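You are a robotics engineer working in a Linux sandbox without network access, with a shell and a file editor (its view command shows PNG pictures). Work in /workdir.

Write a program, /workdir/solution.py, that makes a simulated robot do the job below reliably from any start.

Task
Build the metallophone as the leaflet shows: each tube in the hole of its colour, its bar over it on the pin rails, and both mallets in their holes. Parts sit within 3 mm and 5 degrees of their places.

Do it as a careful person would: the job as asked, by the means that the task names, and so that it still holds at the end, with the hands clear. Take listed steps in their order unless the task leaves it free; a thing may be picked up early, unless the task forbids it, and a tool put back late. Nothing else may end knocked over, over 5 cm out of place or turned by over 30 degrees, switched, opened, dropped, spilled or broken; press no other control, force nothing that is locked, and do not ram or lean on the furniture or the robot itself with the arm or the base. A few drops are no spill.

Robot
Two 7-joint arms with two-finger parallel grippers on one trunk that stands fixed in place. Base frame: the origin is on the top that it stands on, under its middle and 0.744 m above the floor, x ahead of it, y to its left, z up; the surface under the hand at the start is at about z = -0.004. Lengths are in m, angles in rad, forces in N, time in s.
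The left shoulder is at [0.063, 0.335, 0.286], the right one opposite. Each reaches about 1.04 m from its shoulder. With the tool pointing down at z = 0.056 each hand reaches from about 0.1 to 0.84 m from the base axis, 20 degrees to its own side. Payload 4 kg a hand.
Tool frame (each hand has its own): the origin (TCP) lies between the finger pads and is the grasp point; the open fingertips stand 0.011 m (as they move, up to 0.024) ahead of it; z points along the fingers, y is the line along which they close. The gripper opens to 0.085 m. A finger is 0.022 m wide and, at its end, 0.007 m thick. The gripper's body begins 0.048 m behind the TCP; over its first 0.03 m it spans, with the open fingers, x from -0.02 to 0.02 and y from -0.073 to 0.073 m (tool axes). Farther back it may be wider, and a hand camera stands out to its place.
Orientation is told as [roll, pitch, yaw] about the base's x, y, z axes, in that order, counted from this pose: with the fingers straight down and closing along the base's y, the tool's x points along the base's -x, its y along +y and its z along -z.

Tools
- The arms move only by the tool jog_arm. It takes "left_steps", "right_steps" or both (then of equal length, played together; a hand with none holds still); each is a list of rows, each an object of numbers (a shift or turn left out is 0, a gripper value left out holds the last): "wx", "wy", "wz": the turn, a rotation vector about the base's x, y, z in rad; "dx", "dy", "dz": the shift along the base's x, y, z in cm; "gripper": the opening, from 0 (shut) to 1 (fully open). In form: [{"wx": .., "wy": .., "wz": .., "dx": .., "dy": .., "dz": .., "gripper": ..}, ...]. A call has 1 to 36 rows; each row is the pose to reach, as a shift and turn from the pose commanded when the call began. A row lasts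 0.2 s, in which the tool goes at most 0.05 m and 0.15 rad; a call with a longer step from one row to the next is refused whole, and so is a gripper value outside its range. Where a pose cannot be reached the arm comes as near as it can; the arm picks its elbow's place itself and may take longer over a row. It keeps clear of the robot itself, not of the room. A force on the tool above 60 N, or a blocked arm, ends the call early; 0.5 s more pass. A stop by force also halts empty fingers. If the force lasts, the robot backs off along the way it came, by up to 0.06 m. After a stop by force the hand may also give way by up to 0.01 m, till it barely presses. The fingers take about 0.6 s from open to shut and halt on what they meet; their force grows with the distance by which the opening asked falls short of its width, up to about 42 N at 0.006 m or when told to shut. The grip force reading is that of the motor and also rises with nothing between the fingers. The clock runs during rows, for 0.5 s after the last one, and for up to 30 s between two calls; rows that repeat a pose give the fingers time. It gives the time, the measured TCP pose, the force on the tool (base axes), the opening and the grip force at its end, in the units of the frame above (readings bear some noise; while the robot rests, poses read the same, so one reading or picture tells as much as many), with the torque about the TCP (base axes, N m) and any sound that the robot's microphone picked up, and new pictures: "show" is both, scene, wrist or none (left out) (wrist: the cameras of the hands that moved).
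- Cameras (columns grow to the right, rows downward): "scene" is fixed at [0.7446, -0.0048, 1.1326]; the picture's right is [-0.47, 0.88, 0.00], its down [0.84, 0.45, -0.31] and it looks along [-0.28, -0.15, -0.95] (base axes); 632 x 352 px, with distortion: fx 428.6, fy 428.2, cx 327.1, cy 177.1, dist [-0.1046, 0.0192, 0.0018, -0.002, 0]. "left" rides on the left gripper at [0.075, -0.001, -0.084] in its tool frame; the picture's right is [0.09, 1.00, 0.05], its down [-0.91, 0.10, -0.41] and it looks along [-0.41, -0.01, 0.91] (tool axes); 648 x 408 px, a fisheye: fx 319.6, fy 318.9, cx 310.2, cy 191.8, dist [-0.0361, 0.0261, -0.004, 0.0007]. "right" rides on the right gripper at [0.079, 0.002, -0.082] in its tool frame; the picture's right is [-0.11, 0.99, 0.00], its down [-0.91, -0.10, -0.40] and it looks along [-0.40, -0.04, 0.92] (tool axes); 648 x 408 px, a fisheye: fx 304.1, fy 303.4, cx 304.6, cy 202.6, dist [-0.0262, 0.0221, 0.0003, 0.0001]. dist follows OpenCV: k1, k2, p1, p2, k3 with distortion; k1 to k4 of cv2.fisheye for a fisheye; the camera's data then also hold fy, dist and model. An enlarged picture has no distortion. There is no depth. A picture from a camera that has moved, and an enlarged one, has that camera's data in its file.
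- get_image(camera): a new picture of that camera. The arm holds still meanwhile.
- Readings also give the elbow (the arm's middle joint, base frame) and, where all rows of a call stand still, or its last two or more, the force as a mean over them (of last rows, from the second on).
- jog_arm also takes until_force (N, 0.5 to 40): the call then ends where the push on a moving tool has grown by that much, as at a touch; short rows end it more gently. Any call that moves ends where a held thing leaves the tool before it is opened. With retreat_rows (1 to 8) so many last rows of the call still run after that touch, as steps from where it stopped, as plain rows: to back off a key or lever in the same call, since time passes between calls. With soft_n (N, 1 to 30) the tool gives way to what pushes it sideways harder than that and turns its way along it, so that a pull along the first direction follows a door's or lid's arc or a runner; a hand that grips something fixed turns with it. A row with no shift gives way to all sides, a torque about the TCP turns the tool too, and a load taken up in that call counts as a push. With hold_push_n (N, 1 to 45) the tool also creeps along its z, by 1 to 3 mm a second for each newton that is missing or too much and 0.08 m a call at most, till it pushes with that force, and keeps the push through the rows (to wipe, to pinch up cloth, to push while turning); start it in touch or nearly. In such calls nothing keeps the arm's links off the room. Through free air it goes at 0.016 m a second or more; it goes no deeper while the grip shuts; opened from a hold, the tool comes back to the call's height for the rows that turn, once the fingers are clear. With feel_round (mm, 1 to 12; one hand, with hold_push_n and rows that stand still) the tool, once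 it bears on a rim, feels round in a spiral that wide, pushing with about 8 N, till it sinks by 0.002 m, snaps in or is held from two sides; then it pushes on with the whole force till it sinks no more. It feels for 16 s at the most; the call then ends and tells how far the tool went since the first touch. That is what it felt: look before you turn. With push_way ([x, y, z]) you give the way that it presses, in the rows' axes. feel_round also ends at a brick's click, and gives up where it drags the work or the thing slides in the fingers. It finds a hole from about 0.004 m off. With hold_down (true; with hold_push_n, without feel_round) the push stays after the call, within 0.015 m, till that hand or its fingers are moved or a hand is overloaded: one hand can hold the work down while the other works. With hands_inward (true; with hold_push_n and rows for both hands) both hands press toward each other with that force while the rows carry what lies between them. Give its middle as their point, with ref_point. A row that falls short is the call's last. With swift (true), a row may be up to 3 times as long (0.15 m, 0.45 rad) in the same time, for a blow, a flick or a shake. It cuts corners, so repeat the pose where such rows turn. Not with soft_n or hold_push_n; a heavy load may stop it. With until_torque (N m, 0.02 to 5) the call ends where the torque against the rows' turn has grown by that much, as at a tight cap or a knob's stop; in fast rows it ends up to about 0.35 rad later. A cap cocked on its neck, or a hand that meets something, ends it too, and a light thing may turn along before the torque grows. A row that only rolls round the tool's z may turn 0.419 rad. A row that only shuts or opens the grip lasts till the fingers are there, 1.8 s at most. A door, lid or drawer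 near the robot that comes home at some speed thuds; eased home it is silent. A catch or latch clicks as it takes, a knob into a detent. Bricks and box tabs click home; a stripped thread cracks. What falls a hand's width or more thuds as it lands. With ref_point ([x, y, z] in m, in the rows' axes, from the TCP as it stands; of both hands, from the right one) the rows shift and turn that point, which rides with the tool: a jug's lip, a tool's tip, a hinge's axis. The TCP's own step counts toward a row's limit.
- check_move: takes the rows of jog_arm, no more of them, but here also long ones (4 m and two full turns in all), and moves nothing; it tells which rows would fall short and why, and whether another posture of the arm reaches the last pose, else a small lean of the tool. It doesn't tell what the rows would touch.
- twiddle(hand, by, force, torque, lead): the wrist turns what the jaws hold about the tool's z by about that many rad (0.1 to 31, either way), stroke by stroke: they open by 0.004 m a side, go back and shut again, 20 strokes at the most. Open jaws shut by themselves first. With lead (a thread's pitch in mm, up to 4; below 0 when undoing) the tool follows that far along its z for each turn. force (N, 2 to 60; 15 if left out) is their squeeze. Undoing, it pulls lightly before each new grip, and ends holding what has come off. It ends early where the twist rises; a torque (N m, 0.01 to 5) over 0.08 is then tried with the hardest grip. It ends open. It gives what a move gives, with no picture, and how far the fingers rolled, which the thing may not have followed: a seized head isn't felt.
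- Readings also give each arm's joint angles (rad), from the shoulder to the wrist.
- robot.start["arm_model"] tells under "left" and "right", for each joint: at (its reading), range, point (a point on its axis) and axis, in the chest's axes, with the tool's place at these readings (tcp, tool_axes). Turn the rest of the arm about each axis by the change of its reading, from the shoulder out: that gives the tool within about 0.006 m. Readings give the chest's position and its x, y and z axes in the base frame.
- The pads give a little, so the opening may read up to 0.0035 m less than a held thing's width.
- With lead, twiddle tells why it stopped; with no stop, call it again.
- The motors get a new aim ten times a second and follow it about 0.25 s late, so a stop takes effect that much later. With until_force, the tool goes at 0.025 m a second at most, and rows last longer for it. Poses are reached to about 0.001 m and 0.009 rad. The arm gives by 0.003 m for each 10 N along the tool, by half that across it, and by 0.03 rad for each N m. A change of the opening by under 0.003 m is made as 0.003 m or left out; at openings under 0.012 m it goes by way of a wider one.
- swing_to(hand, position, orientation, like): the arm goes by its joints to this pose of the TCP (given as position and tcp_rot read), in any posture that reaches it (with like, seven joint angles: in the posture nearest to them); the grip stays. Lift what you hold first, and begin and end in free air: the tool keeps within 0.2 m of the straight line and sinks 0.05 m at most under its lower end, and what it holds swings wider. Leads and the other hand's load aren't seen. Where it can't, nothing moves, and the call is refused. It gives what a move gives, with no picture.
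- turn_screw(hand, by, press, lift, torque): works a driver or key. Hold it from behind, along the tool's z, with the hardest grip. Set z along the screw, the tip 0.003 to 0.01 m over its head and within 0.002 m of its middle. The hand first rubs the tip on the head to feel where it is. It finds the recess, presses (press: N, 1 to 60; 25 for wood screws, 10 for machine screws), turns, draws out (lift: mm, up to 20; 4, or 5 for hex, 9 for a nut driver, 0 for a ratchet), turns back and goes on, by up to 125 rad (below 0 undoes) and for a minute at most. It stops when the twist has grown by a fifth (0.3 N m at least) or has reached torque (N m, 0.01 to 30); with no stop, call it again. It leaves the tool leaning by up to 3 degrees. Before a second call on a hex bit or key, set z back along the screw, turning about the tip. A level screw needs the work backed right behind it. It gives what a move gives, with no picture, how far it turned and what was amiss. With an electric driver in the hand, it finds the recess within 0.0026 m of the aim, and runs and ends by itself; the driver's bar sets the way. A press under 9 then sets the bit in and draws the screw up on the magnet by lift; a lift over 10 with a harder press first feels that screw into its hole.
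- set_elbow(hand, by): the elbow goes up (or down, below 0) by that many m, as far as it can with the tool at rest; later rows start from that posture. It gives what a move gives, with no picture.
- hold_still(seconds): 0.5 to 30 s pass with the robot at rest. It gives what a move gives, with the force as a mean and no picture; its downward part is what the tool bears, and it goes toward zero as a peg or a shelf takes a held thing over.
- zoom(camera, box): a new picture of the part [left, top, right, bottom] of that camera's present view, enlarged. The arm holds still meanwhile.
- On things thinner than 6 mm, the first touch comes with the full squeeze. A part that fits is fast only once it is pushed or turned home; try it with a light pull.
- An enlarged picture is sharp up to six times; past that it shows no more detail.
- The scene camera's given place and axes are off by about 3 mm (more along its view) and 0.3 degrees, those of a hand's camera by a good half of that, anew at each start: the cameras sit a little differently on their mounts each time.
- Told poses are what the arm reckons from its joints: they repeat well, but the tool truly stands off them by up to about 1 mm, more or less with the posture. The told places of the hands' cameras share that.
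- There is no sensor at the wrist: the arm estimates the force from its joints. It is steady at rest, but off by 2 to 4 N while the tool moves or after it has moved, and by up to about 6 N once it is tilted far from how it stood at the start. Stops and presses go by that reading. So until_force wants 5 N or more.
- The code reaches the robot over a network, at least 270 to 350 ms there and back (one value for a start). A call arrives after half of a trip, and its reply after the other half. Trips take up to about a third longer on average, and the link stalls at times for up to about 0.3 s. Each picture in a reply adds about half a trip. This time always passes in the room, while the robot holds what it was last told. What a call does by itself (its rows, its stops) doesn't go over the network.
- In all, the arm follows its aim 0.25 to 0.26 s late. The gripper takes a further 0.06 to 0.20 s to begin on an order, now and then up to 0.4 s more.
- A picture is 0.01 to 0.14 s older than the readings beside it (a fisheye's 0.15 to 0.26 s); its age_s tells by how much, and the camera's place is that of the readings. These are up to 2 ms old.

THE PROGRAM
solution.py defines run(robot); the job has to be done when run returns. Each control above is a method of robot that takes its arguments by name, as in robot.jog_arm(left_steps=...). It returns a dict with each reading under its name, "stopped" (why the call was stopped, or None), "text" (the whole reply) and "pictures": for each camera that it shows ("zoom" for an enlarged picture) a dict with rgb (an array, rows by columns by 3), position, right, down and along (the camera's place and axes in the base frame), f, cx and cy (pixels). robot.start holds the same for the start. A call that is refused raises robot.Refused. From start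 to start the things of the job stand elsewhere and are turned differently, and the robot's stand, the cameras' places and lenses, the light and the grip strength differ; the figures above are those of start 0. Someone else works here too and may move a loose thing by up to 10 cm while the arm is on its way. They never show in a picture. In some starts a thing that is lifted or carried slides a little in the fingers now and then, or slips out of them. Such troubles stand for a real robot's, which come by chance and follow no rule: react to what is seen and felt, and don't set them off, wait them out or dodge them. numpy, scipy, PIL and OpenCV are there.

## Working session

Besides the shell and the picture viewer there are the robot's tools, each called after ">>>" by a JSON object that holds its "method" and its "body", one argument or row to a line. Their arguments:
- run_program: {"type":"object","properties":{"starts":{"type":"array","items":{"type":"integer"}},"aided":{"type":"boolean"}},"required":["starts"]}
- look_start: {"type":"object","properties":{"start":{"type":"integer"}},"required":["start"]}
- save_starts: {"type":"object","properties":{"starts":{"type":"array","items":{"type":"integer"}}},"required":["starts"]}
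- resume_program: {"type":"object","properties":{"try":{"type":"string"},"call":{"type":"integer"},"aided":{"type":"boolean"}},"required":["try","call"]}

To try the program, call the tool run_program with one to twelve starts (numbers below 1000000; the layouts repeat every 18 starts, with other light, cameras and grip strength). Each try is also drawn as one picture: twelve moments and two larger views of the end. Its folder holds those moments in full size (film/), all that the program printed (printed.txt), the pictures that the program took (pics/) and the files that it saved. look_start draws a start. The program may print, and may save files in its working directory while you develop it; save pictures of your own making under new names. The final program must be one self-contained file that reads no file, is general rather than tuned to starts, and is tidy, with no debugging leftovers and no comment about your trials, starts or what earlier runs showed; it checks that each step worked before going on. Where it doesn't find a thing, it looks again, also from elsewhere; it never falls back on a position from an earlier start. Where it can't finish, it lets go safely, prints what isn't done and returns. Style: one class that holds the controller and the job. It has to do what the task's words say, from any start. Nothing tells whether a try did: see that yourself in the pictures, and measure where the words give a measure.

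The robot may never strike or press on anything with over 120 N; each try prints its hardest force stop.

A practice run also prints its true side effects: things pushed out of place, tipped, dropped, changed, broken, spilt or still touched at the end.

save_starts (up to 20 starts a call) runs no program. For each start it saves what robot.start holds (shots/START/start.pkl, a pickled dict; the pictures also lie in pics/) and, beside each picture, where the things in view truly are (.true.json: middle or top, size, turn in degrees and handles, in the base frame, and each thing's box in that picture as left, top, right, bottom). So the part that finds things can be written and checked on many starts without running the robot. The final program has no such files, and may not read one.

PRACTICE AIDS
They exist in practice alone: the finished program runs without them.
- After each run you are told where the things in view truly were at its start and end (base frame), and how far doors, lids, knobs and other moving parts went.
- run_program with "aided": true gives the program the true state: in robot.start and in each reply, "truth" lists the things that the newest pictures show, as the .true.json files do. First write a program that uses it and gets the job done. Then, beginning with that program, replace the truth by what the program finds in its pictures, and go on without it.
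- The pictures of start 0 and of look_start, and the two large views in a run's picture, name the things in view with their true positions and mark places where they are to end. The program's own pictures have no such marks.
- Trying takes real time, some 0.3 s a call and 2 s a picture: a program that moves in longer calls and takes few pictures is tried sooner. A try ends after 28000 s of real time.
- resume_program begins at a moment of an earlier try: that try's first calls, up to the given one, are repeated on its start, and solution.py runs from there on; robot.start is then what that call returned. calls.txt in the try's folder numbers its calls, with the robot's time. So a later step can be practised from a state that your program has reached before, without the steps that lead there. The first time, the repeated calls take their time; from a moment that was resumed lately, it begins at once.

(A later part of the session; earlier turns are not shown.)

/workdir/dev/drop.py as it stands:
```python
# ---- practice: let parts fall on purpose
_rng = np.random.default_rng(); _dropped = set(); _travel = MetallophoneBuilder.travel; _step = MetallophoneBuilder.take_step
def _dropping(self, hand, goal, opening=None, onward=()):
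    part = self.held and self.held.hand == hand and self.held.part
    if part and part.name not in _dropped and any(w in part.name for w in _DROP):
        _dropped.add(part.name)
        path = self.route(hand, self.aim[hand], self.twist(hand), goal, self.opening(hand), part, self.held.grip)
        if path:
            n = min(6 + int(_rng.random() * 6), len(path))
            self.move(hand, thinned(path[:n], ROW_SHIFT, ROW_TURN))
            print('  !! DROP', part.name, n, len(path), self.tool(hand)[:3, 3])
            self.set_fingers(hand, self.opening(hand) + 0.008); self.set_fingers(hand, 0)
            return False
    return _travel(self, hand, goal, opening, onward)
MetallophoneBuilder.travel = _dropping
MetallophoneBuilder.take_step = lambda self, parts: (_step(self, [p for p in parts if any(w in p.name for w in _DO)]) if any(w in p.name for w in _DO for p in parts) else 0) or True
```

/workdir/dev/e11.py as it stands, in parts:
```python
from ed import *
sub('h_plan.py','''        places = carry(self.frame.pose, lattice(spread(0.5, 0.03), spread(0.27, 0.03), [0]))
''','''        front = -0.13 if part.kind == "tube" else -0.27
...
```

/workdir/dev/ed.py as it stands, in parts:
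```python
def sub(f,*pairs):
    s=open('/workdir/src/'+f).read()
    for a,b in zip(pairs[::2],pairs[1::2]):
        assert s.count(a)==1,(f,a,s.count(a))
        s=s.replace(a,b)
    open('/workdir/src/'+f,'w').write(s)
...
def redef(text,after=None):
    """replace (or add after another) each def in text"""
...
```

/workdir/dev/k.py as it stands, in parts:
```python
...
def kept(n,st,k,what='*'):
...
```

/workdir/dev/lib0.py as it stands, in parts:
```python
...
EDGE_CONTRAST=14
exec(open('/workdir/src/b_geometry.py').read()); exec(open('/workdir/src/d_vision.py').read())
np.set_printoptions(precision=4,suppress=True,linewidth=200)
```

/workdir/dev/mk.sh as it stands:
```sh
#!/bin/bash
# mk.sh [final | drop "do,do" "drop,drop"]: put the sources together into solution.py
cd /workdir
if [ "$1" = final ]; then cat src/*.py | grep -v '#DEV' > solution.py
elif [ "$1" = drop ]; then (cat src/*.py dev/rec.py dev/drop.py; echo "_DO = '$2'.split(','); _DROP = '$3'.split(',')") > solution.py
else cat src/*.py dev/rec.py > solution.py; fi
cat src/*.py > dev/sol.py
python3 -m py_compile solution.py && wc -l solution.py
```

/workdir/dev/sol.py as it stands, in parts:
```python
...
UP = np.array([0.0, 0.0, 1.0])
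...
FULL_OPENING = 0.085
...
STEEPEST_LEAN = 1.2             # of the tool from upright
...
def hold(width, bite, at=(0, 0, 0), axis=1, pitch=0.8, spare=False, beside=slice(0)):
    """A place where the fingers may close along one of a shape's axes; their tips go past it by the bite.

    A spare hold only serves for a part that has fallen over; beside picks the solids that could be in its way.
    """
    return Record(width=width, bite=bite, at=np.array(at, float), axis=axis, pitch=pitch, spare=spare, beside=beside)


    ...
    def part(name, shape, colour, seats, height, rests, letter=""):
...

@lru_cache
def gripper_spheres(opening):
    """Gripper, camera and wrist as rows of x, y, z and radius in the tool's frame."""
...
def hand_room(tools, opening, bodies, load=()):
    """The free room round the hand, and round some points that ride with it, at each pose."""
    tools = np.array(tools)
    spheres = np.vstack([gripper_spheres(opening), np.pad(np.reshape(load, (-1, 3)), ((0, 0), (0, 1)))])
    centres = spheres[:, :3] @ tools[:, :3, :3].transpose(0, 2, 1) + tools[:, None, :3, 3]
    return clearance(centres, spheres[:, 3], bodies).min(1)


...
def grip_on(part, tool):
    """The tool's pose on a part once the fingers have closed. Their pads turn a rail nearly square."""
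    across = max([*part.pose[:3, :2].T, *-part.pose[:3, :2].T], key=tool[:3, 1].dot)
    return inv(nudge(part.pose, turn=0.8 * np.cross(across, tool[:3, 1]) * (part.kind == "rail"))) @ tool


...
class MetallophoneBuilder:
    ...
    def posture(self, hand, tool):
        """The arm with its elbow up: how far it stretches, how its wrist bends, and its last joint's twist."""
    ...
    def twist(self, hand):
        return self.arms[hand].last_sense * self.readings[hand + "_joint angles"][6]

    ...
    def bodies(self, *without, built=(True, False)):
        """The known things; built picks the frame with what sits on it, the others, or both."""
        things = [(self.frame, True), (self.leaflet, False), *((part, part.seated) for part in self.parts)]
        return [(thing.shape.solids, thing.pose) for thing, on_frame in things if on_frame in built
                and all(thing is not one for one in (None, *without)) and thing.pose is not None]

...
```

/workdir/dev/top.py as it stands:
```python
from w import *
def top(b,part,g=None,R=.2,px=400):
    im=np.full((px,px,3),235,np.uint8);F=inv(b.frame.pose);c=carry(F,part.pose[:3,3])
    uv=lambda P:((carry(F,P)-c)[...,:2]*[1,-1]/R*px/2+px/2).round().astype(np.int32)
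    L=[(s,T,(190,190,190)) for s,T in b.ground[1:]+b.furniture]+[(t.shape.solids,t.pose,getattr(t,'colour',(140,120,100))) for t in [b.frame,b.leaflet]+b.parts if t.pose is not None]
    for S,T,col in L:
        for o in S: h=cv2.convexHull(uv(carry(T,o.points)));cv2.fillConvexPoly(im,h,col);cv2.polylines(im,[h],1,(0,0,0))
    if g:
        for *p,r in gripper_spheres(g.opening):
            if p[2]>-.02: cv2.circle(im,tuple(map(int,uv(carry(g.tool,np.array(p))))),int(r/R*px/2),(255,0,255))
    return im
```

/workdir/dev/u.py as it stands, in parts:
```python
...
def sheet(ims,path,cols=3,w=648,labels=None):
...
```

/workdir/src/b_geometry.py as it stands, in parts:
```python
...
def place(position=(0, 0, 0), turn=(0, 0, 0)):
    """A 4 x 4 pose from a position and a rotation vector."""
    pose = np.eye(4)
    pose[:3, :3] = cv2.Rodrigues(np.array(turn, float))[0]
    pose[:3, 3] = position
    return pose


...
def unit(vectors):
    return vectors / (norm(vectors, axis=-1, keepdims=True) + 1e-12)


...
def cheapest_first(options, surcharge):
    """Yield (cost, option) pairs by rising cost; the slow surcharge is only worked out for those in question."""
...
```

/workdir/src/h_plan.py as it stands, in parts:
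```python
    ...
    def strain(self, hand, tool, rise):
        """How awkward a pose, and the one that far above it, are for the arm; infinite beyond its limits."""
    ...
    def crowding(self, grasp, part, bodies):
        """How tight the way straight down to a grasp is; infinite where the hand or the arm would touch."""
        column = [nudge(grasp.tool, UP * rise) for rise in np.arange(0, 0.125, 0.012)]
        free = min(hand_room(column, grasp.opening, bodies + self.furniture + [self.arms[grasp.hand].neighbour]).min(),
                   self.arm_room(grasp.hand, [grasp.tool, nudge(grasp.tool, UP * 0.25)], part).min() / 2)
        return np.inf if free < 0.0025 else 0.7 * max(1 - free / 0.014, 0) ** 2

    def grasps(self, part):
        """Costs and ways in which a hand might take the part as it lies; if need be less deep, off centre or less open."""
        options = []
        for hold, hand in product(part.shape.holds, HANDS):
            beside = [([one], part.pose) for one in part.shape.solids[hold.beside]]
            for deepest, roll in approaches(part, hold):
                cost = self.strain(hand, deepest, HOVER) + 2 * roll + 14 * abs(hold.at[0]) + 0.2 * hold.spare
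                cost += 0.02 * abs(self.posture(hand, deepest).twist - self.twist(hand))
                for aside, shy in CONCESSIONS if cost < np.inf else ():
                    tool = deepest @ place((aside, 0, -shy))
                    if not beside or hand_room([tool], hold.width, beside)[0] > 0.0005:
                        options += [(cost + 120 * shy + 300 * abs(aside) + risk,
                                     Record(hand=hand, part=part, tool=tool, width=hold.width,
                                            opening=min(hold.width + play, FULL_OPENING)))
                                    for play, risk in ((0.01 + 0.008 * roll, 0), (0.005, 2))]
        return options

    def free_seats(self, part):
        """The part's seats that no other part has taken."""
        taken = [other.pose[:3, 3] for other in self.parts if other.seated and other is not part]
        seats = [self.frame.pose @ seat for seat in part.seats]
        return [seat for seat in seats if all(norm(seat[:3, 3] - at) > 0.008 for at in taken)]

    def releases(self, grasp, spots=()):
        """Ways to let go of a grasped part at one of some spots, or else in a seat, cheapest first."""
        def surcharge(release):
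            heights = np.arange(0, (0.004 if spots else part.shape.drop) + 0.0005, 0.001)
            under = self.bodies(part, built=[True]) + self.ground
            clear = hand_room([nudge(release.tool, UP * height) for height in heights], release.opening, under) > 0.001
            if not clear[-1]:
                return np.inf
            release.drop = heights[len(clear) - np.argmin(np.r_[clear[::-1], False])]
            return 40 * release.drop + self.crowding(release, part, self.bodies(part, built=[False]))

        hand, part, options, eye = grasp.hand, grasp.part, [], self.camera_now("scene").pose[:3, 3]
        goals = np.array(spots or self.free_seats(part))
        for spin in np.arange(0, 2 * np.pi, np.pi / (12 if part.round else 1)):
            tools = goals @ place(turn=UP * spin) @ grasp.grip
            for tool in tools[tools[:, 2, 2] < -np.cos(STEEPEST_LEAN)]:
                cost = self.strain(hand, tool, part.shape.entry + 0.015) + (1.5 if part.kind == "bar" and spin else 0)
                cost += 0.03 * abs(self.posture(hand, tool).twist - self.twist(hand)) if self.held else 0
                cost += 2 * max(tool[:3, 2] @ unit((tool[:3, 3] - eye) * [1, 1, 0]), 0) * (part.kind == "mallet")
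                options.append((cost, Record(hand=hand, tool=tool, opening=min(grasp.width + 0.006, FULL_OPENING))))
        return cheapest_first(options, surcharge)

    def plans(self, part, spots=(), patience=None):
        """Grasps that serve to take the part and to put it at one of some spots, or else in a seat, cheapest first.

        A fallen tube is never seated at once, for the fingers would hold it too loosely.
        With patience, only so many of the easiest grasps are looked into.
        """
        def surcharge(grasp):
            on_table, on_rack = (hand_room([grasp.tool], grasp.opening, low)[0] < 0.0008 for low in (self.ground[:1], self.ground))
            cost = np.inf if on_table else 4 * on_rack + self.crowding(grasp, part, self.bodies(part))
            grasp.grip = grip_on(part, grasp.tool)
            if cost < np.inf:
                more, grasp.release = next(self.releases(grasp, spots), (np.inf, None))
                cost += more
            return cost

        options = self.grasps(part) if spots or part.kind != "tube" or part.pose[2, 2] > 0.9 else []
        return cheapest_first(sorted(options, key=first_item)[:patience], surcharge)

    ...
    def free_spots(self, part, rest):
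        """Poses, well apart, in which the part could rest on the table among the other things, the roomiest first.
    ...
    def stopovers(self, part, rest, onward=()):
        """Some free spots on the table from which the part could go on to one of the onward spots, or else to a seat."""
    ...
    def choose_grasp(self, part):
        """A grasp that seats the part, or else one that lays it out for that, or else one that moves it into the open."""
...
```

```bash
cd /workdir/dev; python3 - <<'E'
from ed import *
redef('''
    def release_poses(self, grasp, spots):
        """The tool's poses that put a grasped part at one of some spots or else in a seat, and the part's spin at each."""
        spins = np.arange(0, 2 * np.pi, np.pi / (12 if grasp.part.round else 1))
        tools = np.array(spots or self.free_seats(grasp.part))[:, None] @ turns_about_z(len(spins)) @ grasp.grip
        upright = tools[..., 2, 2] < -np.cos(STEEPEST_LEAN)
        return list(zip(tools[upright], spins[np.nonzero(upright)[1]]))
''','free_seats')
redef('''
def turns_about_z(count):
    return np.array([place(turn=UP * 2 * np.pi * index / count) for index in range(count)])
''','gap')
sub('b_geometry.py','def turns_about_z','@lru_cache\ndef turns_about_z')
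sub('h_plan.py','''        spins = np.arange(0, 2 * np.pi, np.pi / (12 if grasp.part.round else 1))
        tools = np.array(spots or self.free_seats(grasp.part))[:, None] @ turns_about_z(len(spins)) @ grasp.grip
''','''        goals = np.array(spots or self.free_seats(grasp.part))
        tools = goals[:, None] @ turns_about_z(24 if grasp.part.round else 2) @ grasp.grip
''','spins[np.nonzero(upright)[1]]','np.nonzero(upright)[1] > 0',"and the part's spin at each","and whether they turn it round",
'''        goals = np.array(spots or self.free_seats(part))
        for spin in np.arange(0, 2 * np.pi, np.pi / (12 if part.round else 1)):
            tools = goals @ place(turn=UP * spin) @ grasp.grip
            for tool in tools[tools[:, 2, 2] < -np.cos(STEEPEST_LEAN)]:
                cost = self.strain(hand, tool, part.shape.entry + 0.015) + (1.5 if part.kind == "bar" and spin else 0)
                cost += 0.03 * abs(self.posture(hand, tool).twist - self.twist(hand)) if self.held else 0
                cost += 2 * max(tool[:3, 2] @ unit((tool[:3, 3] - eye) * [1, 1, 0]), 0) * (part.kind == "mallet")
                options.append((cost, Record(hand=hand, tool=tool, opening=min(grasp.width + 0.006, FULL_OPENING))))
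''','''        for tool, turned in self.release_poses(grasp, spots):
            cost = self.strain(hand, tool, part.shape.entry + 0.015) + (1.5 if part.letter and turned else 0)
            cost += 0.03 * abs(self.posture(hand, tool).twist - self.twist(hand)) if self.held else 0
            cost += 2 * max(tool[:3, 2] @ unit((tool[:3, 3] - eye) * [1, 1, 0]), 0) * (part.kind == "mallet")
            options.append((cost, Record(hand=hand, tool=tool, opening=min(grasp.width + 0.006, FULL_OPENING))))
''','''            grasp.grip = grip_on(part, grasp.tool)
''','','''tool=tool, width=hold.width,
                                            opening''','''tool=tool, grip=grip_on(part, tool), width=hold.width,
                                            opening''',
'''        return cheapest_first(sorted(options, key=first_item)[:patience], surcharge)''',
'''        options = (option for option in sorted(options, key=first_item) if self.release_poses(option[1], spots))
        return cheapest_first(list(islice(options, patience)), surcharge)''')
E
./mk.sh; cat > t57.py <<'E'
from k import *
from top import top
from multiprocessing import Pool
def one(a):
    b,_=kept(*a,'relay');p=b.P[b.label[6:]];t=time.time();o=[a,p.name]
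    fs=b.free_spots(p,p.rests[0]);spots=b.stopovers(p,p.rests[0]);o+=['free',len(fs),'stop',len(spots)]
    G=b.grasps(p);ok=[g for c,g in G if hand_room([g.tool],g.opening,b.ground[:1])[0]>.0008];ok2=[g for g in ok if b.crowding(g,p,b.bodies(p))<9];o+=['grasps',len(G),len(ok),len(ok2)]
    g=b.choose_grasp(p);print(*o,g and (len(g.spots),g.width,g.tool[2,2],g.release.tool[2,2]),round(time.time()-t));return top(b,p,g,.3)
if __name__=='__main__': sheet(Pool(2).map(one,eval(sys.argv[1]),1),'../v/s.png',3,400)
E
OMP_NUM_THREADS=1 python3 t57.py "[(22,61,234),(22,61,583),(22,61,880)]"
```

```text
1895 solution.py
```

```bash
cd /workdir; wc -l src/*.py; cat dev/t57.py; cat dev/mk.sh
```

```text
    62 src/a_head.py
   167 src/b_geometry.py
   200 src/c_shapes.py
   185 src/d_vision.py
   172 src/e_search.py
   291 src/f_arms.py
   312 src/g_survey.py
   138 src/h_plan.py
   321 src/i_work.py
     4 src/z_tail.py
  1852 total
from k import *
from top import top
from multiprocessing import Pool
def one(a):
    b,_=kept(*a,'relay');p=b.P[b.label[6:]];t=time.time();o=[a,p.name]
    fs=b.free_spots(p,p.rests[0]);spots=b.stopovers(p,p.rests[0]);o+=['free',len(fs),'stop',len(spots)]
    G=b.grasps(p);ok=[g for c,g in G if hand_room([g.tool],g.opening,b.ground[:1])[0]>.0008];ok2=[g for g in ok if b.crowding(g,p,b.bodies(p))<9];o+=['grasps',len(G),len(ok),len(ok2)]
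    g=b.choose_grasp(p);print(*o,g and (len(g.spots),g.width,g.tool[2,2],g.release.tool[2,2]),round(time.time()-t));return top(b,p,g,.3)
if __name__=='__main__': sheet(Pool(2).map(one,eval(sys.argv[1]),1),'../v/s.png',3,400)
#!/bin/bash
# mk.sh [final | drop "do,do" "drop,drop"]: put the sources together into solution.py
cd /workdir
if [ "$1" = final ]; then cat src/*.py | grep -v '#DEV' > solution.py
elif [ "$1" = drop ]; then (cat src/*.py dev/rec.py dev/drop.py; echo "_DO = '$2'.split(','); _DROP = '$3'.split(',')") > solution.py
else cat src/*.py dev/rec.py > solution.py; fi
cat src/*.py > dev/sol.py
python3 -m py_compile solution.py && wc -l solution.py
```

```bash
cd /workdir; cat src/h_plan.py
```

```text
    # ------------------------------------------------------------ planning

    def strain(self, hand, tool, rise):
        """How awkward a pose, and the one that far above it, are for the arm; infinite beyond its limits."""
        spare = np.array([[(posture.stretch - STRETCH[0]) / 0.04, (STRETCH[1] - posture.stretch) / 0.02,
                           (2.9 - abs(posture.twist)) / 0.7, (2.0 - posture.bend) / 0.15, (posture.bend - 0.3) / 0.3]
                          for posture in (self.posture(hand, tool), self.posture(hand, nudge(tool, UP * rise)))]).min(0)
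        if spare.min() < 0 or any(hand == other and np.allclose(tool, pose, atol=0.12) and
                                  norm(gap(tool, pose)[0]) < 0.02 for other, pose in self.unreached):
            return np.inf
        lean = np.arccos(min(-tool[2, 2], 1))
        return max(lean, 3 * lean - 1.6) + ((1 - spare).clip(0) ** 2).sum()

    def crowding(self, grasp, part, bodies):
        """How tight the way straight down to a grasp is; infinite where the hand or the arm would touch."""
        column = [nudge(grasp.tool, UP * rise) for rise in np.arange(0, 0.125, 0.012)]
        free = min(hand_room(column, grasp.opening, bodies + self.furniture + [self.arms[grasp.hand].neighbour]).min(),
                   self.arm_room(grasp.hand, [grasp.tool, nudge(grasp.tool, UP * 0.25)], part).min() / 2)
        return np.inf if free < 0.0025 else 0.7 * max(1 - free / 0.014, 0) ** 2

    def grasps(self, part):
        """Costs and ways in which a hand might take the part as it lies; if need be less deep, off centre or less open."""
        options = []
        for hold, hand in product(part.shape.holds, HANDS):
            beside = [([one], part.pose) for one in part.shape.solids[hold.beside]]
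            for deepest, roll in approaches(part, hold):
                cost = self.strain(hand, deepest, HOVER) + 2 * roll + 14 * abs(hold.at[0]) + 0.2 * hold.spare
                cost += 0.02 * abs(self.posture(hand, deepest).twist - self.twist(hand))
                for aside, shy in CONCESSIONS if cost < np.inf else ():
                    tool = deepest @ place((aside, 0, -shy))
                    if not beside or hand_room([tool], hold.width, beside)[0] > 0.0005:
                        options += [(cost + 120 * shy + 300 * abs(aside) + risk,
                                     Record(hand=hand, part=part, tool=tool, grip=grip_on(part, tool), width=hold.width,
                                            opening=min(hold.width + play, FULL_OPENING)))
                                    for play, risk in ((0.01 + 0.008 * roll, 0), (0.005, 2))]
        return options

    def free_seats(self, part):
        """The part's seats that no other part has taken."""
        taken = [other.pose[:3, 3] for other in self.parts if other.seated and other is not part]
        seats = [self.frame.pose @ seat for seat in part.seats]
        return [seat for seat in seats if all(norm(seat[:3, 3] - at) > 0.008 for at in taken)]

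    def release_poses(self, grasp, spots):
        """The tool's poses that put a grasped part at one of some spots or else in a seat, and whether they turn it round."""
        goals = np.array(spots or self.free_seats(grasp.part))
        tools = goals[:, None] @ turns_about_z(24 if grasp.part.round else 2) @ grasp.grip
        upright = tools[..., 2, 2] < -np.cos(STEEPEST_LEAN)
        return list(zip(tools[upright], np.nonzero(upright)[1] > 0))

    def releases(self, grasp, spots=()):
        """Ways to let go of a grasped part at one of some spots, or else in a seat, cheapest first."""
        def surcharge(release):
            heights = np.arange(0, (0.004 if spots else part.shape.drop) + 0.0005, 0.001)
            under = self.bodies(part, built=[True]) + self.ground
            clear = hand_room([nudge(release.tool, UP * height) for height in heights], release.opening, under) > 0.001
            if not clear[-1]:
                return np.inf
            release.drop = heights[len(clear) - np.argmin(np.r_[clear[::-1], False])]
            return 40 * release.drop + self.crowding(release, part, self.bodies(part, built=[False]))

        hand, part, options, eye = grasp.hand, grasp.part, [], self.camera_now("scene").pose[:3, 3]
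        for tool, turned in self.release_poses(grasp, spots):
            cost = self.strain(hand, tool, part.shape.entry + 0.015) + (1.5 if part.letter and turned else 0)
            cost += 0.03 * abs(self.posture(hand, tool).twist - self.twist(hand)) if self.held else 0
            cost += 2 * max(tool[:3, 2] @ unit((tool[:3, 3] - eye) * [1, 1, 0]), 0) * (part.kind == "mallet")
            options.append((cost, Record(hand=hand, tool=tool, opening=min(grasp.width + 0.006, FULL_OPENING))))
        return cheapest_first(options, surcharge)

    def plans(self, part, spots=(), patience=None):
        """Grasps that serve to take the part and to put it at one of some spots, or else in a seat, cheapest first.

        A fallen tube is never seated at once, for the fingers would hold it too loosely.
        With patience, only so many of the easiest grasps are looked into.
        """
        def surcharge(grasp):
            on_table, on_rack = (hand_room([grasp.tool], grasp.opening, low)[0] < 0.0008 for low in (self.ground[:1], self.ground))
            cost = np.inf if on_table else 4 * on_rack + self.crowding(grasp, part, self.bodies(part))
            if cost < np.inf:
                more, grasp.release = next(self.releases(grasp, spots), (np.inf, None))
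                cost += more
            return cost

        options = self.grasps(part) if spots or part.kind != "tube" or part.pose[2, 2] > 0.9 else []
        options = (option for option in sorted(options, key=first_item) if self.release_poses(option[1], spots))
        return cheapest_first(list(islice(options, patience)), surcharge)

    def effort(self, part):
        return np.inf if part.seated or part.pose is None else next((cost for cost, _ in self.plans(part)), np.inf)

    def free_spots(self, part, rest):
        """Poses, well apart, in which the part could rest on the table among the other things, the roomiest first.

        Tubes roll, so they are kept far from the table's front edge.
        """
        front = -0.13 if part.kind == "tube" else -0.27
        places = carry(self.frame.pose, lattice(spread(0.5, 0.03), np.arange(front, 0.28, 0.03), [0]))
        places[:, 2] = self.table + 0.005
        places = places[clearance(places, 0, [self.work_area]) < 0]
        yaws = [0] if part.round and rest[2, 2] > 0.9 else bearing(self.frame.pose[:3, 0]) + np.arange(8) * np.pi / 4
        poses = [place((*at[:2], self.table), UP * yaw) @ rest for at, yaw in product(places, yaws)]
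        floors = np.array([carry(pose, part.skin) for pose in poses]) * [1, 1, 0] + UP * (self.table + 0.005)
        obstacles, spots = self.bodies(part) + self.furniture + self.ground[1:], []
        room = clearance(np.hstack([floors, floors + UP * 0.09]), 0, obstacles, 0.08).min(1)
        for index in np.argsort(-room)[:(room > 0.015).sum()]:
            if len(spots) < 60 and all(norm(gap(poses[index], spot), axis=1) @ [1, 0.05] > 0.08 for spot in spots):
                spots.append(poses[index])
        return spots

    def stopovers(self, part, rest, onward=()):
        """Some free spots on the table from which the part could go on to one of the onward spots, or else to a seat."""
        here, spots = part.pose, []
        for spot in self.free_spots(part, rest):
            part.pose, nearby = spot, sum(norm(gap(spot, other)[0]) < 0.15 for other in spots)
            if nearby < 3 and cheapest(self.plans(part, onward, patience=200)):
                spots.append(spot)
        part.pose = here
        return spots + [spot @ place(UP * 0.0024, (roll, 0, 0)) for spot in spots for roll in (-0.4, 0.4) if part.kind == "rail"]

    def first_with_routes(self, plans):
        """The cheapest of some plans for which there is a way to the part, and on from there."""
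        for _, grasp in islice(plans, 60):
            hand, over, twist = grasp.hand, nudge(grasp.tool, UP * HOVER), self.posture(grasp.hand, grasp.tool).twist
            goal = nudge(grasp.release.tool, UP * (grasp.part.shape.entry + 0.015))
            if (self.route(hand, self.aim[hand], self.twist(hand), over, grasp.opening)
                    and self.route(hand, over, twist, goal, grasp.width, grasp.part, grasp.grip)):
                return grasp
        return None

    def choose_grasp(self, part):
        """A grasp that seats the part, or else one that lays it out for that, or else one that moves it into the open."""
        grasp, spots = self.first_with_routes(self.plans(part)), []
        for rest in (part.rests[0], part.rests[-1]):
            if not grasp:
                spots = self.stopovers(part, rest, spots)
                grasp = self.first_with_routes(self.plans(part, spots))
        return grasp and Record(**vars(grasp), spots=spots)
```

```bash
cd /workdir; cat src/i_work.py src/z_tail.py
```

```text
    # ------------------------------------------------------------ measuring from close by

    def measure_loose(self, view, part):
        """Correct the pose of a part that the hand stands over."""
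        others, pose = self.bodies(part), part.pose
        _, pose = best_of([view], part.shape, pose, slides(0.005, 0.001), others, 0.0007)
        if not part.round:
            lengthwise = np.outer(spread(0.1, 0.001), np.r_[pose[:3, 0], 0, 0, 0])
            _, pose = best_of([view], part.shape, pose, lengthwise, others, 0.0007, 0.002)
        freedom = ASKEW / 2 if part.disturbed else LEVEL + np.diag([0, 0, 0, 0.03, 0.03, 0]) * (part.kind == "mallet")
        poses = [explore([view], part.shape, guess, freedom, others, 0.6)[1] for guess in (part.pose, pose)]
        score, pose = max(((self.evidence([view], part, pose) - norm(gap(part.pose, pose)[0]), pose) for pose in poses),
                          key=first_item)
        self.note('pick', score, gap(part.pose, pose)); self.show(view, 'pick')#DEV
        self.confirm(part, score > 0.35, "it is no longer where it was seen")
        part.pose = letter_upright([view], part, pose)

    def measure_lean(self):
        """Find how the held mallet leans between the fingers, which only the end of its shaft tells.

        The hand holds that end before several backgrounds: it alone keeps its place by the tool.
        Where the mallet's head hides it from the hand's camera, the fixed camera looks.
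        """
        hand, part, views = self.held.hand, self.held.part, []
        start, pose = self.aim[hand], inv(self.held.grip)
        camera = self.held.camera = hand if pose[2, 2] < -0.9 else "scene"
        tip = carry(start @ pose, part.shape.tips[0])
        ray = unit(tip - self.camera_now(camera).pose[:3, 3])
        for background in carry(self.frame.pose, BACKGROUNDS * self.size):
            back = (self.frame.pose[2, 3] + 0.05 - background[2]) / ray[2]
            self.travel(hand, self.within_reach(hand, nudge(start, background + ray * back - tip), 0.005))
            self.check_grip()
            view = self.look(camera, carry(self.tool(hand) @ pose, np.vstack([part.skin, circle(0.05, part.shape.tips[0])])))
            view.pose = inv(self.tool(hand)) @ view.pose
            views.append(view)
        pose = lean_in(views, part.shape, pose, 0.015 * (camera == hand))
        self.note('leaned', 0, gap(inv(self.held.grip), pose)); part.pose = pose; [self.show(v, 'lean') for v in views]#DEV
        self.held.grip = inv(pose)

    def measure_held(self, view):
        """The tool's pose on the held part, which may have slid between the fingers. A mallet keeps its lean."""
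        part, others = self.held.part, self.bodies(self.held.part, built=[True])
        tool = view.told @ inv(self.cameras[view.camera].mount)
        expected = tool @ inv(self.held.grip)
        freedom = in_axes(expected, np.diag([0, 0, 0.004, 0, 0, 0])) if part.kind == "mallet" else in_axes(tool, self.held.play)
        score, pose = explore([view], part.shape, expected, freedom, others)
        self.note('held', score, [c @ tool[:3, :3] for c in gap(expected, pose)]); part.pose = pose; self.show(view, 'held')#DEV
        self.held.tries += 2 * (score < 0.35)
        require(score > 0.35, "it does not show clearly in the fingers")
        part.pose = pose
        return inv(pose) @ tool

    def measure_frame(self, views):
        """Correct the pose of the frame with its rails. Gives whether the pictures show it about where it was."""
        rails = [part for part in self.parts if part.seated and part.kind == "rail"]
        shape, others = self.assembly(rails), self.bodies(self.frame, *rails)
        pose = fit(views, shape, self.level_frame(), STEADY, others, 0.003)
        score, pose = explore(views, shape, pose, STEADY, others, 0.68)
        self.note('frame', score, gap(self.frame.pose, pose))#DEV
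        if score > 0.4:
            self.shift_frame(pose)
        return score > 0.4

    def look_at_work(self, camera, part, seat):
        """An enlarged picture of the part and of the frame round its seat."""
        if self.held:
            part.pose = self.tool(self.held.hand) @ inv(self.held.grip)
        return self.look(camera, np.vstack([carry(part.pose, part.skin), carry(self.frame.pose, circle(0.06, (*seat[:2, 3], 0)))]))

    def judge(self, views, part, least=CLEAR):
        """Measure a part on the frame, and note whether it sits in its place with at least so much evidence."""
        pose = part.pose = fit(views, part.shape, part.pose, ASKEW, self.bodies(part), 0.003)
        part.score, bearings = self.evidence(views, part, pose), part.shape.tips + UP * part.shape.entry * part.round
        seat = min(self.free_seats(part), key=lambda seat: norm(gap(seat, pose)[0]))
        off = min((carry(pose, bearings) - carry(seat, bearings)[::way] for way in (1, -1)), key=norm)
        part.seat = inv(self.frame.pose) @ seat
        print('   judge %s off %.1f %.2f z %.1f tilt %.3f' % (part.name, norm(off[:, :2], axis=1).max() * 1000, part.score, off[:, 2].max() * 1000, np.arccos(pose[2, 2])))#DEV
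        part.seated = bool(part.score > least and norm(off[:, :2], axis=1).max() < 0.003 and abs(off[:, 2]).max() < 0.004
                           and pose[2, 2] > np.cos(0.06))
        return part.seated

    def inspect(self, parts):
        """Look closely whether the parts sit in their places, and find out how those lie that don't."""
        views = self.close_ups(parts)
        if not self.measure_frame(views):
            self.look_around()
        for part in parts:
            if not self.judge(views, part):
                self.keep('inspect ' + part.name, views)#DEV
                part.disturbed, part.last_seen = True, part.pose[:3, 3]
                _, part.pose = self.settle(views, part, part.pose)
                self.show(views[-1], 'inspect')#DEV
                if not self.judge(views, part, FAINT) and part.score < SURE:
                    part.pose = None

    # ------------------------------------------------------------ handling a part

    def check_grip(self):
        hand, part = self.held.hand, self.held.part
        if self.opening(hand) < self.held.opening / 2:
            part.last_seen, part.pose, self.held = self.tool(hand)[:3, 3], None, None
            part.searches = 0
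            raise Mishap("it slipped out of the fingers")

    def approach(self, way, rise, opening=None):
        """Bring the hand to that far over a grasp or a release. One that it can't get to is not chosen again."""
        self.park(other_than(way.hand))
        arrived = self.travel(way.hand, nudge(way.tool, UP * rise), opening, [way.tool])
        if self.held:
            self.check_grip()
        if not arrived:
            self.unreached.append((way.hand, way.tool))
            if not self.held:
                self.park(way.hand)
            raise Mishap("the arm could not get there")

    def lift(self):
        """Draw the held part straight up till it is clear of holes, pins and its neighbours. Leave one that sticks."""
        hand, part = self.held.hand, self.held.part
        start, idle, rises = self.aim[hand], self.readings[hand + "_force"][2], np.arange(0.02, 0.14, 0.005)
        part.pose = start @ inv(self.held.grip)
        skin = carry(part.pose, part.skin) + rises[:, None, None] * UP
        room = clearance(skin, 0, self.bodies(part) + self.furniture, 0.008).min(1)
        top = nudge(start, UP * rises[np.argmax(room > room.max() - 0.001)])
        for _ in range(3):
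            arrived = self.move(hand, [top], step=0.01, until_force=TOUCH / 2)
            self.check_grip()
            if self.readings[hand + "_force"][2] < min(idle, 0) - 5:
                self.move(hand, [start], until_force=TOUCH)
                self.let_go()
                raise Mishap("it is stuck")
            if arrived:
                break

    def pick(self, grasp):
        hand, part, grip = grasp.hand, grasp.part, inv(grasp.part.pose) @ grasp.tool
        self.approach(grasp, HOVER, grasp.opening)
        self.measure_loose(self.look(hand, carry(part.pose, part.skin * 1.3)), part)
        tool = part.pose @ grip
        shift, turn = gap(grasp.tool, tool)
        require(norm(shift) < 0.008 and norm(turn) < 0.15, "it lies otherwise than was thought")
        self.move(hand, [nudge(tool, UP * HOVER / 2), tool], until_force=TOUCH)
        arrived = norm(gap(tool, self.tool(hand))[0]) < 0.003
        if arrived:
            self.set_fingers(hand, 0)
        self.note('closed', (self.opening(hand) - grasp.width) * 1000, gap(tool, self.tool(hand)))#DEV
        if not arrived or abs(self.opening(hand) - grasp.width) > 0.005:
            self.set_fingers(hand, grasp.opening)
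            self.move(hand, [nudge(tool, UP * HOVER)])
            self.unreached.append((hand, tool))
            self.confirm(part, False, "the fingers did not close on it")
        self.held = Record(hand=hand, part=part, grip=grip_on(part, tool), width=grasp.width, opening=self.opening(hand),
                           play=IN_HAND + np.diag([0, 0, 0, 0.2 * abs(tool[2, 1]), 0, 0]), camera=hand, tries=0, spots=grasp.spots)
        self.lift()

    def line_up(self, seat, lead):
        """By sight, bring the held part's tips just over their hole or pins, plus a sideways lead."""
        def misses(tool):
            return carry(tool @ inv(self.held.grip), part.shape.tips) - carry(ready, part.shape.tips)

        hand, part = self.held.hand, self.held.part
        for turn in range(4):
            view = self.look_at_work(hand, part, seat)
            self.held.grip = self.measure_held(view)
            if not self.measure_frame([view if self.held.camera == hand else self.look_at_work("scene", part, seat)]):
                self.move(hand, [self.within_reach(hand, nudge(self.aim[hand], UP * 0.08))])
                self.follow_frame([self.look(hand), self.look("scene")])
                raise Mishap("the frame is no longer where it was seen")
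            ready = nudge(self.frame.pose @ seat, UP * (part.shape.entry + 0.003) + lead)
            wanted = ready @ self.held.grip
            if turn and (abs(misses(self.tool(hand))) < [0.0007, 0.0007, 0.002]).all():
                return
            require(norm(gap(self.tool(hand), wanted)[1]) < 0.1, "it has turned in the fingers")
            for gain in (1, 0.6, 0.6, 0.6, 0.6, 0.6, 0.6):
                aim = nudge(self.aim[hand], *(gain * change for change in gap(self.tool(hand), wanted)))
                self.move(hand, [aim], step=0.004, rest=1, until_force=TOUCH)
                self.check_grip()
                print('   miss', (misses(self.tool(hand)) * 1000).round(1).tolist())#DEV
                if norm(misses(self.tool(hand))[:, :2], axis=1).max() < 0.0005:
                    break

    def lower(self, seat, drop):
        """Lower the lined-up part to drop over its seat, in stages so short that it can't slide far in the fingers."""
        def binds(depth, wiggle=0.0):
            pose = nudge(aim, -UP * depth) @ inv(self.held.grip)
            twist = wiggle / max(norm(part.shape.tips[0, :2]), 0.01)
            poses = [nudge(pose, wiggle * way, UP * twist * way[0]) for way in circle(1, corners=6)] * 2 if wiggle else []
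            arrived = self.move(hand, [one @ self.held.grip for one in (*poses, pose)], step=0.004, until_force=TOUCH)
            self.check_grip()
            lag, push = self.tool(hand)[2, 3] - top[2, 3] + depth, self.readings[hand + "_force"][2] - idle
            print('   sink %.1f%s lag %.1f force %.1f' % (depth * 1000, ' wiggle' * bool(wiggle), lag * 1000, self.readings[hand + "_force"][2] - idle))#DEV
            return not arrived or push + max(lag / GIVE, 2) > 8

        hand, part = self.held.hand, self.held.part
        aim, top, idle = self.aim[hand], self.tool(hand), self.readings[hand + "_force"][2]
        goal = self.frame.pose @ seat
        whole = gap(goal @ self.held.grip, top)[0][2] - drop
        first = min(whole, 0.011)
        missed = binds(first - 0.004)
        stuck = missed or binds(first)
        grip = self.measure_held(self.look_at_work(hand, part, seat))
        tips = carry(part.pose, part.shape.tips) - carry(goal, part.shape.tips) - UP * part.shape.entry
        print('   entered', (tips * 1000).round(1).tolist())#DEV
        if missed or -tips[:, 2].max() < min(whole - 0.005, 0.0035) or norm(tips[:, :2], axis=1).max() > 0.005:
            self.held.grip = grip
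            raise Mishap("it did not go in")
        for depth in np.linspace(first, whole, 1 + int(np.ceil((whole - first) / 0.015)))[not stuck:]:
            if binds(depth) and (depth < whole or drop > 0.002) and binds(depth, 0.001) and binds(depth, 0.002):
                break

    def let_go(self):
        hand, self.held = self.held.hand, None
        self.set_fingers(hand, self.opening(hand) + 0.006)
        self.move(hand, [nudge(self.aim[hand], UP * 0.03)], step=0.015, rest=1)

    def bring_over_seat(self):
        """Choose how the held part is to be seated, and take it there."""
        release = cheapest(self.releases(self.held))
        require(release, "it cannot be seated as it is held")
        self.approach(release, self.held.part.shape.entry + 0.015)
        return release

    def deliver(self):
        """One try at seating the held part. Later tries aim a little to one side or another."""
        hand, part = self.held.hand, self.held.part
        self.held.tries += 1
        release = self.bring_over_seat()
        if part.kind == "mallet":
            self.measure_lean()
            release = self.bring_over_seat()
        seat = inv(self.frame.pose) @ release.tool @ inv(self.held.grip)
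        try:
            self.line_up(seat, release.tool[:3, :2] @ LEADS[(self.held.tries - 1) % len(LEADS)] * [1, 1, 0])
            self.lower(seat, release.drop)
        except Mishap:
            if self.held:
                self.lift()
            raise
        self.let_go()
        part.pose = self.frame.pose @ seat
        views = [self.look_at_work(hand, part, seat)]
        self.show(views[0], 'seated')#DEV
        if not (self.measure_frame(views) and self.judge(views, part)):
            self.inspect([part])
        require(part.seated, "it does not sit in its place")

    def put_down(self, spots):
        """Set the held part down at one of the poses on the table."""
        hand, part = self.held.hand, self.held.part
        release = cheapest(self.releases(self.held, spots))
        require(release, "there is no place to set it down")
        self.approach(release, HOVER)
        self.move(hand, [nudge(release.tool, UP * release.drop)], step=0.003, until_force=TOUCH / 2)
        part.pose, part.disturbed = release.tool @ inv(self.held.grip), True
        self.let_go()

    def fetch(self, part):
        """Take the part so that it can be seated. If no such grasp is to be had, take it to lay it out better."""
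        if part.pose is None:
            part.searches += 1
            self.look_around()
            require(part.pose is not None, "it is nowhere to be seen")
        if part.disturbed:
            self.examine(part)
        if not part.seated:
            grasp = self.choose_grasp(part)
            print(part.name, grasp and grasp.hand, self.readings['clock'], len(self.robot.log), grasp and (len(grasp.spots), round(float(grasp.width),3), round(float(grasp.tool[2,2]),2)))#DEV
            if not grasp or grasp.spots: self.keep('relay ' + part.name, [])#DEV
            if not grasp:
                part.last_seen, part.pose = part.pose[:3, 3], None
                raise Mishap("neither hand can take it")
            self.pick(grasp)

    # ------------------------------------------------------------ the job

    def install(self, part):
        """Work on one part till it sits in its place or the tries are used up. The hands end empty."""
        self.unreached = []
        for steps_left in reversed(range(30)):
            try:
                if not self.held:
                    if part.seated or steps_left < 5 or part.pose is None and part.searches >= 5:
                        return
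                    self.fetch(part)
                elif self.held.spots:
                    spots, self.held.spots = self.held.spots, self.held.spots + self.free_spots(part, part.rests[-1])[:40]
                    self.put_down(spots)
                elif self.held.tries >= (16 if part.kind == "mallet" else 6) or steps_left < 4:
                    self.held.spots = self.stopovers(part, part.rests[0]) or self.free_spots(part, part.rests[0])
                else:
                    self.deliver()
            except Mishap as mishap:
                print(f"{part.name}: {mishap}")
                print('  !! mishap at', len(self.robot.log))#DEV
        if self.held:
            self.move(self.held.hand, [nudge(self.aim[self.held.hand], -UP * 0.4)], step=0.005, until_force=TOUCH / 2)
            self.let_go()
            part.pose = None

    def take_step(self, parts):
        """Seat the parts of one of the leaflet's steps, of two like ones the handier first. Gives whether all sit."""
        for _ in range(3):
            for part in sorted(parts, key=self.effort) if len(parts[0].seats) > 1 else parts:
                self.install(part)
            if any(part.seated for part in parts):
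                self.inspect([part for part in parts if part.seated])
            if all(part.seated for part in parts):
                return True
        return False

    def build(self):
        if not (self.survey() or self.survey()):
            print("Not done: the frame was not found, so nothing was built.")
            return
        done = all(self.take_step(list(parts)) for _, parts in groupby(self.parts, lambda part: part.kind))
        for hand in HANDS:
            self.park(hand)
        missing = ", ".join(part.name for part in self.parts if not part.seated)
        print("The metallophone is built." if done else f"Not done: these are not in place: {missing}.")




def run(robot):
    MetallophoneBuilder(robot).build()
```

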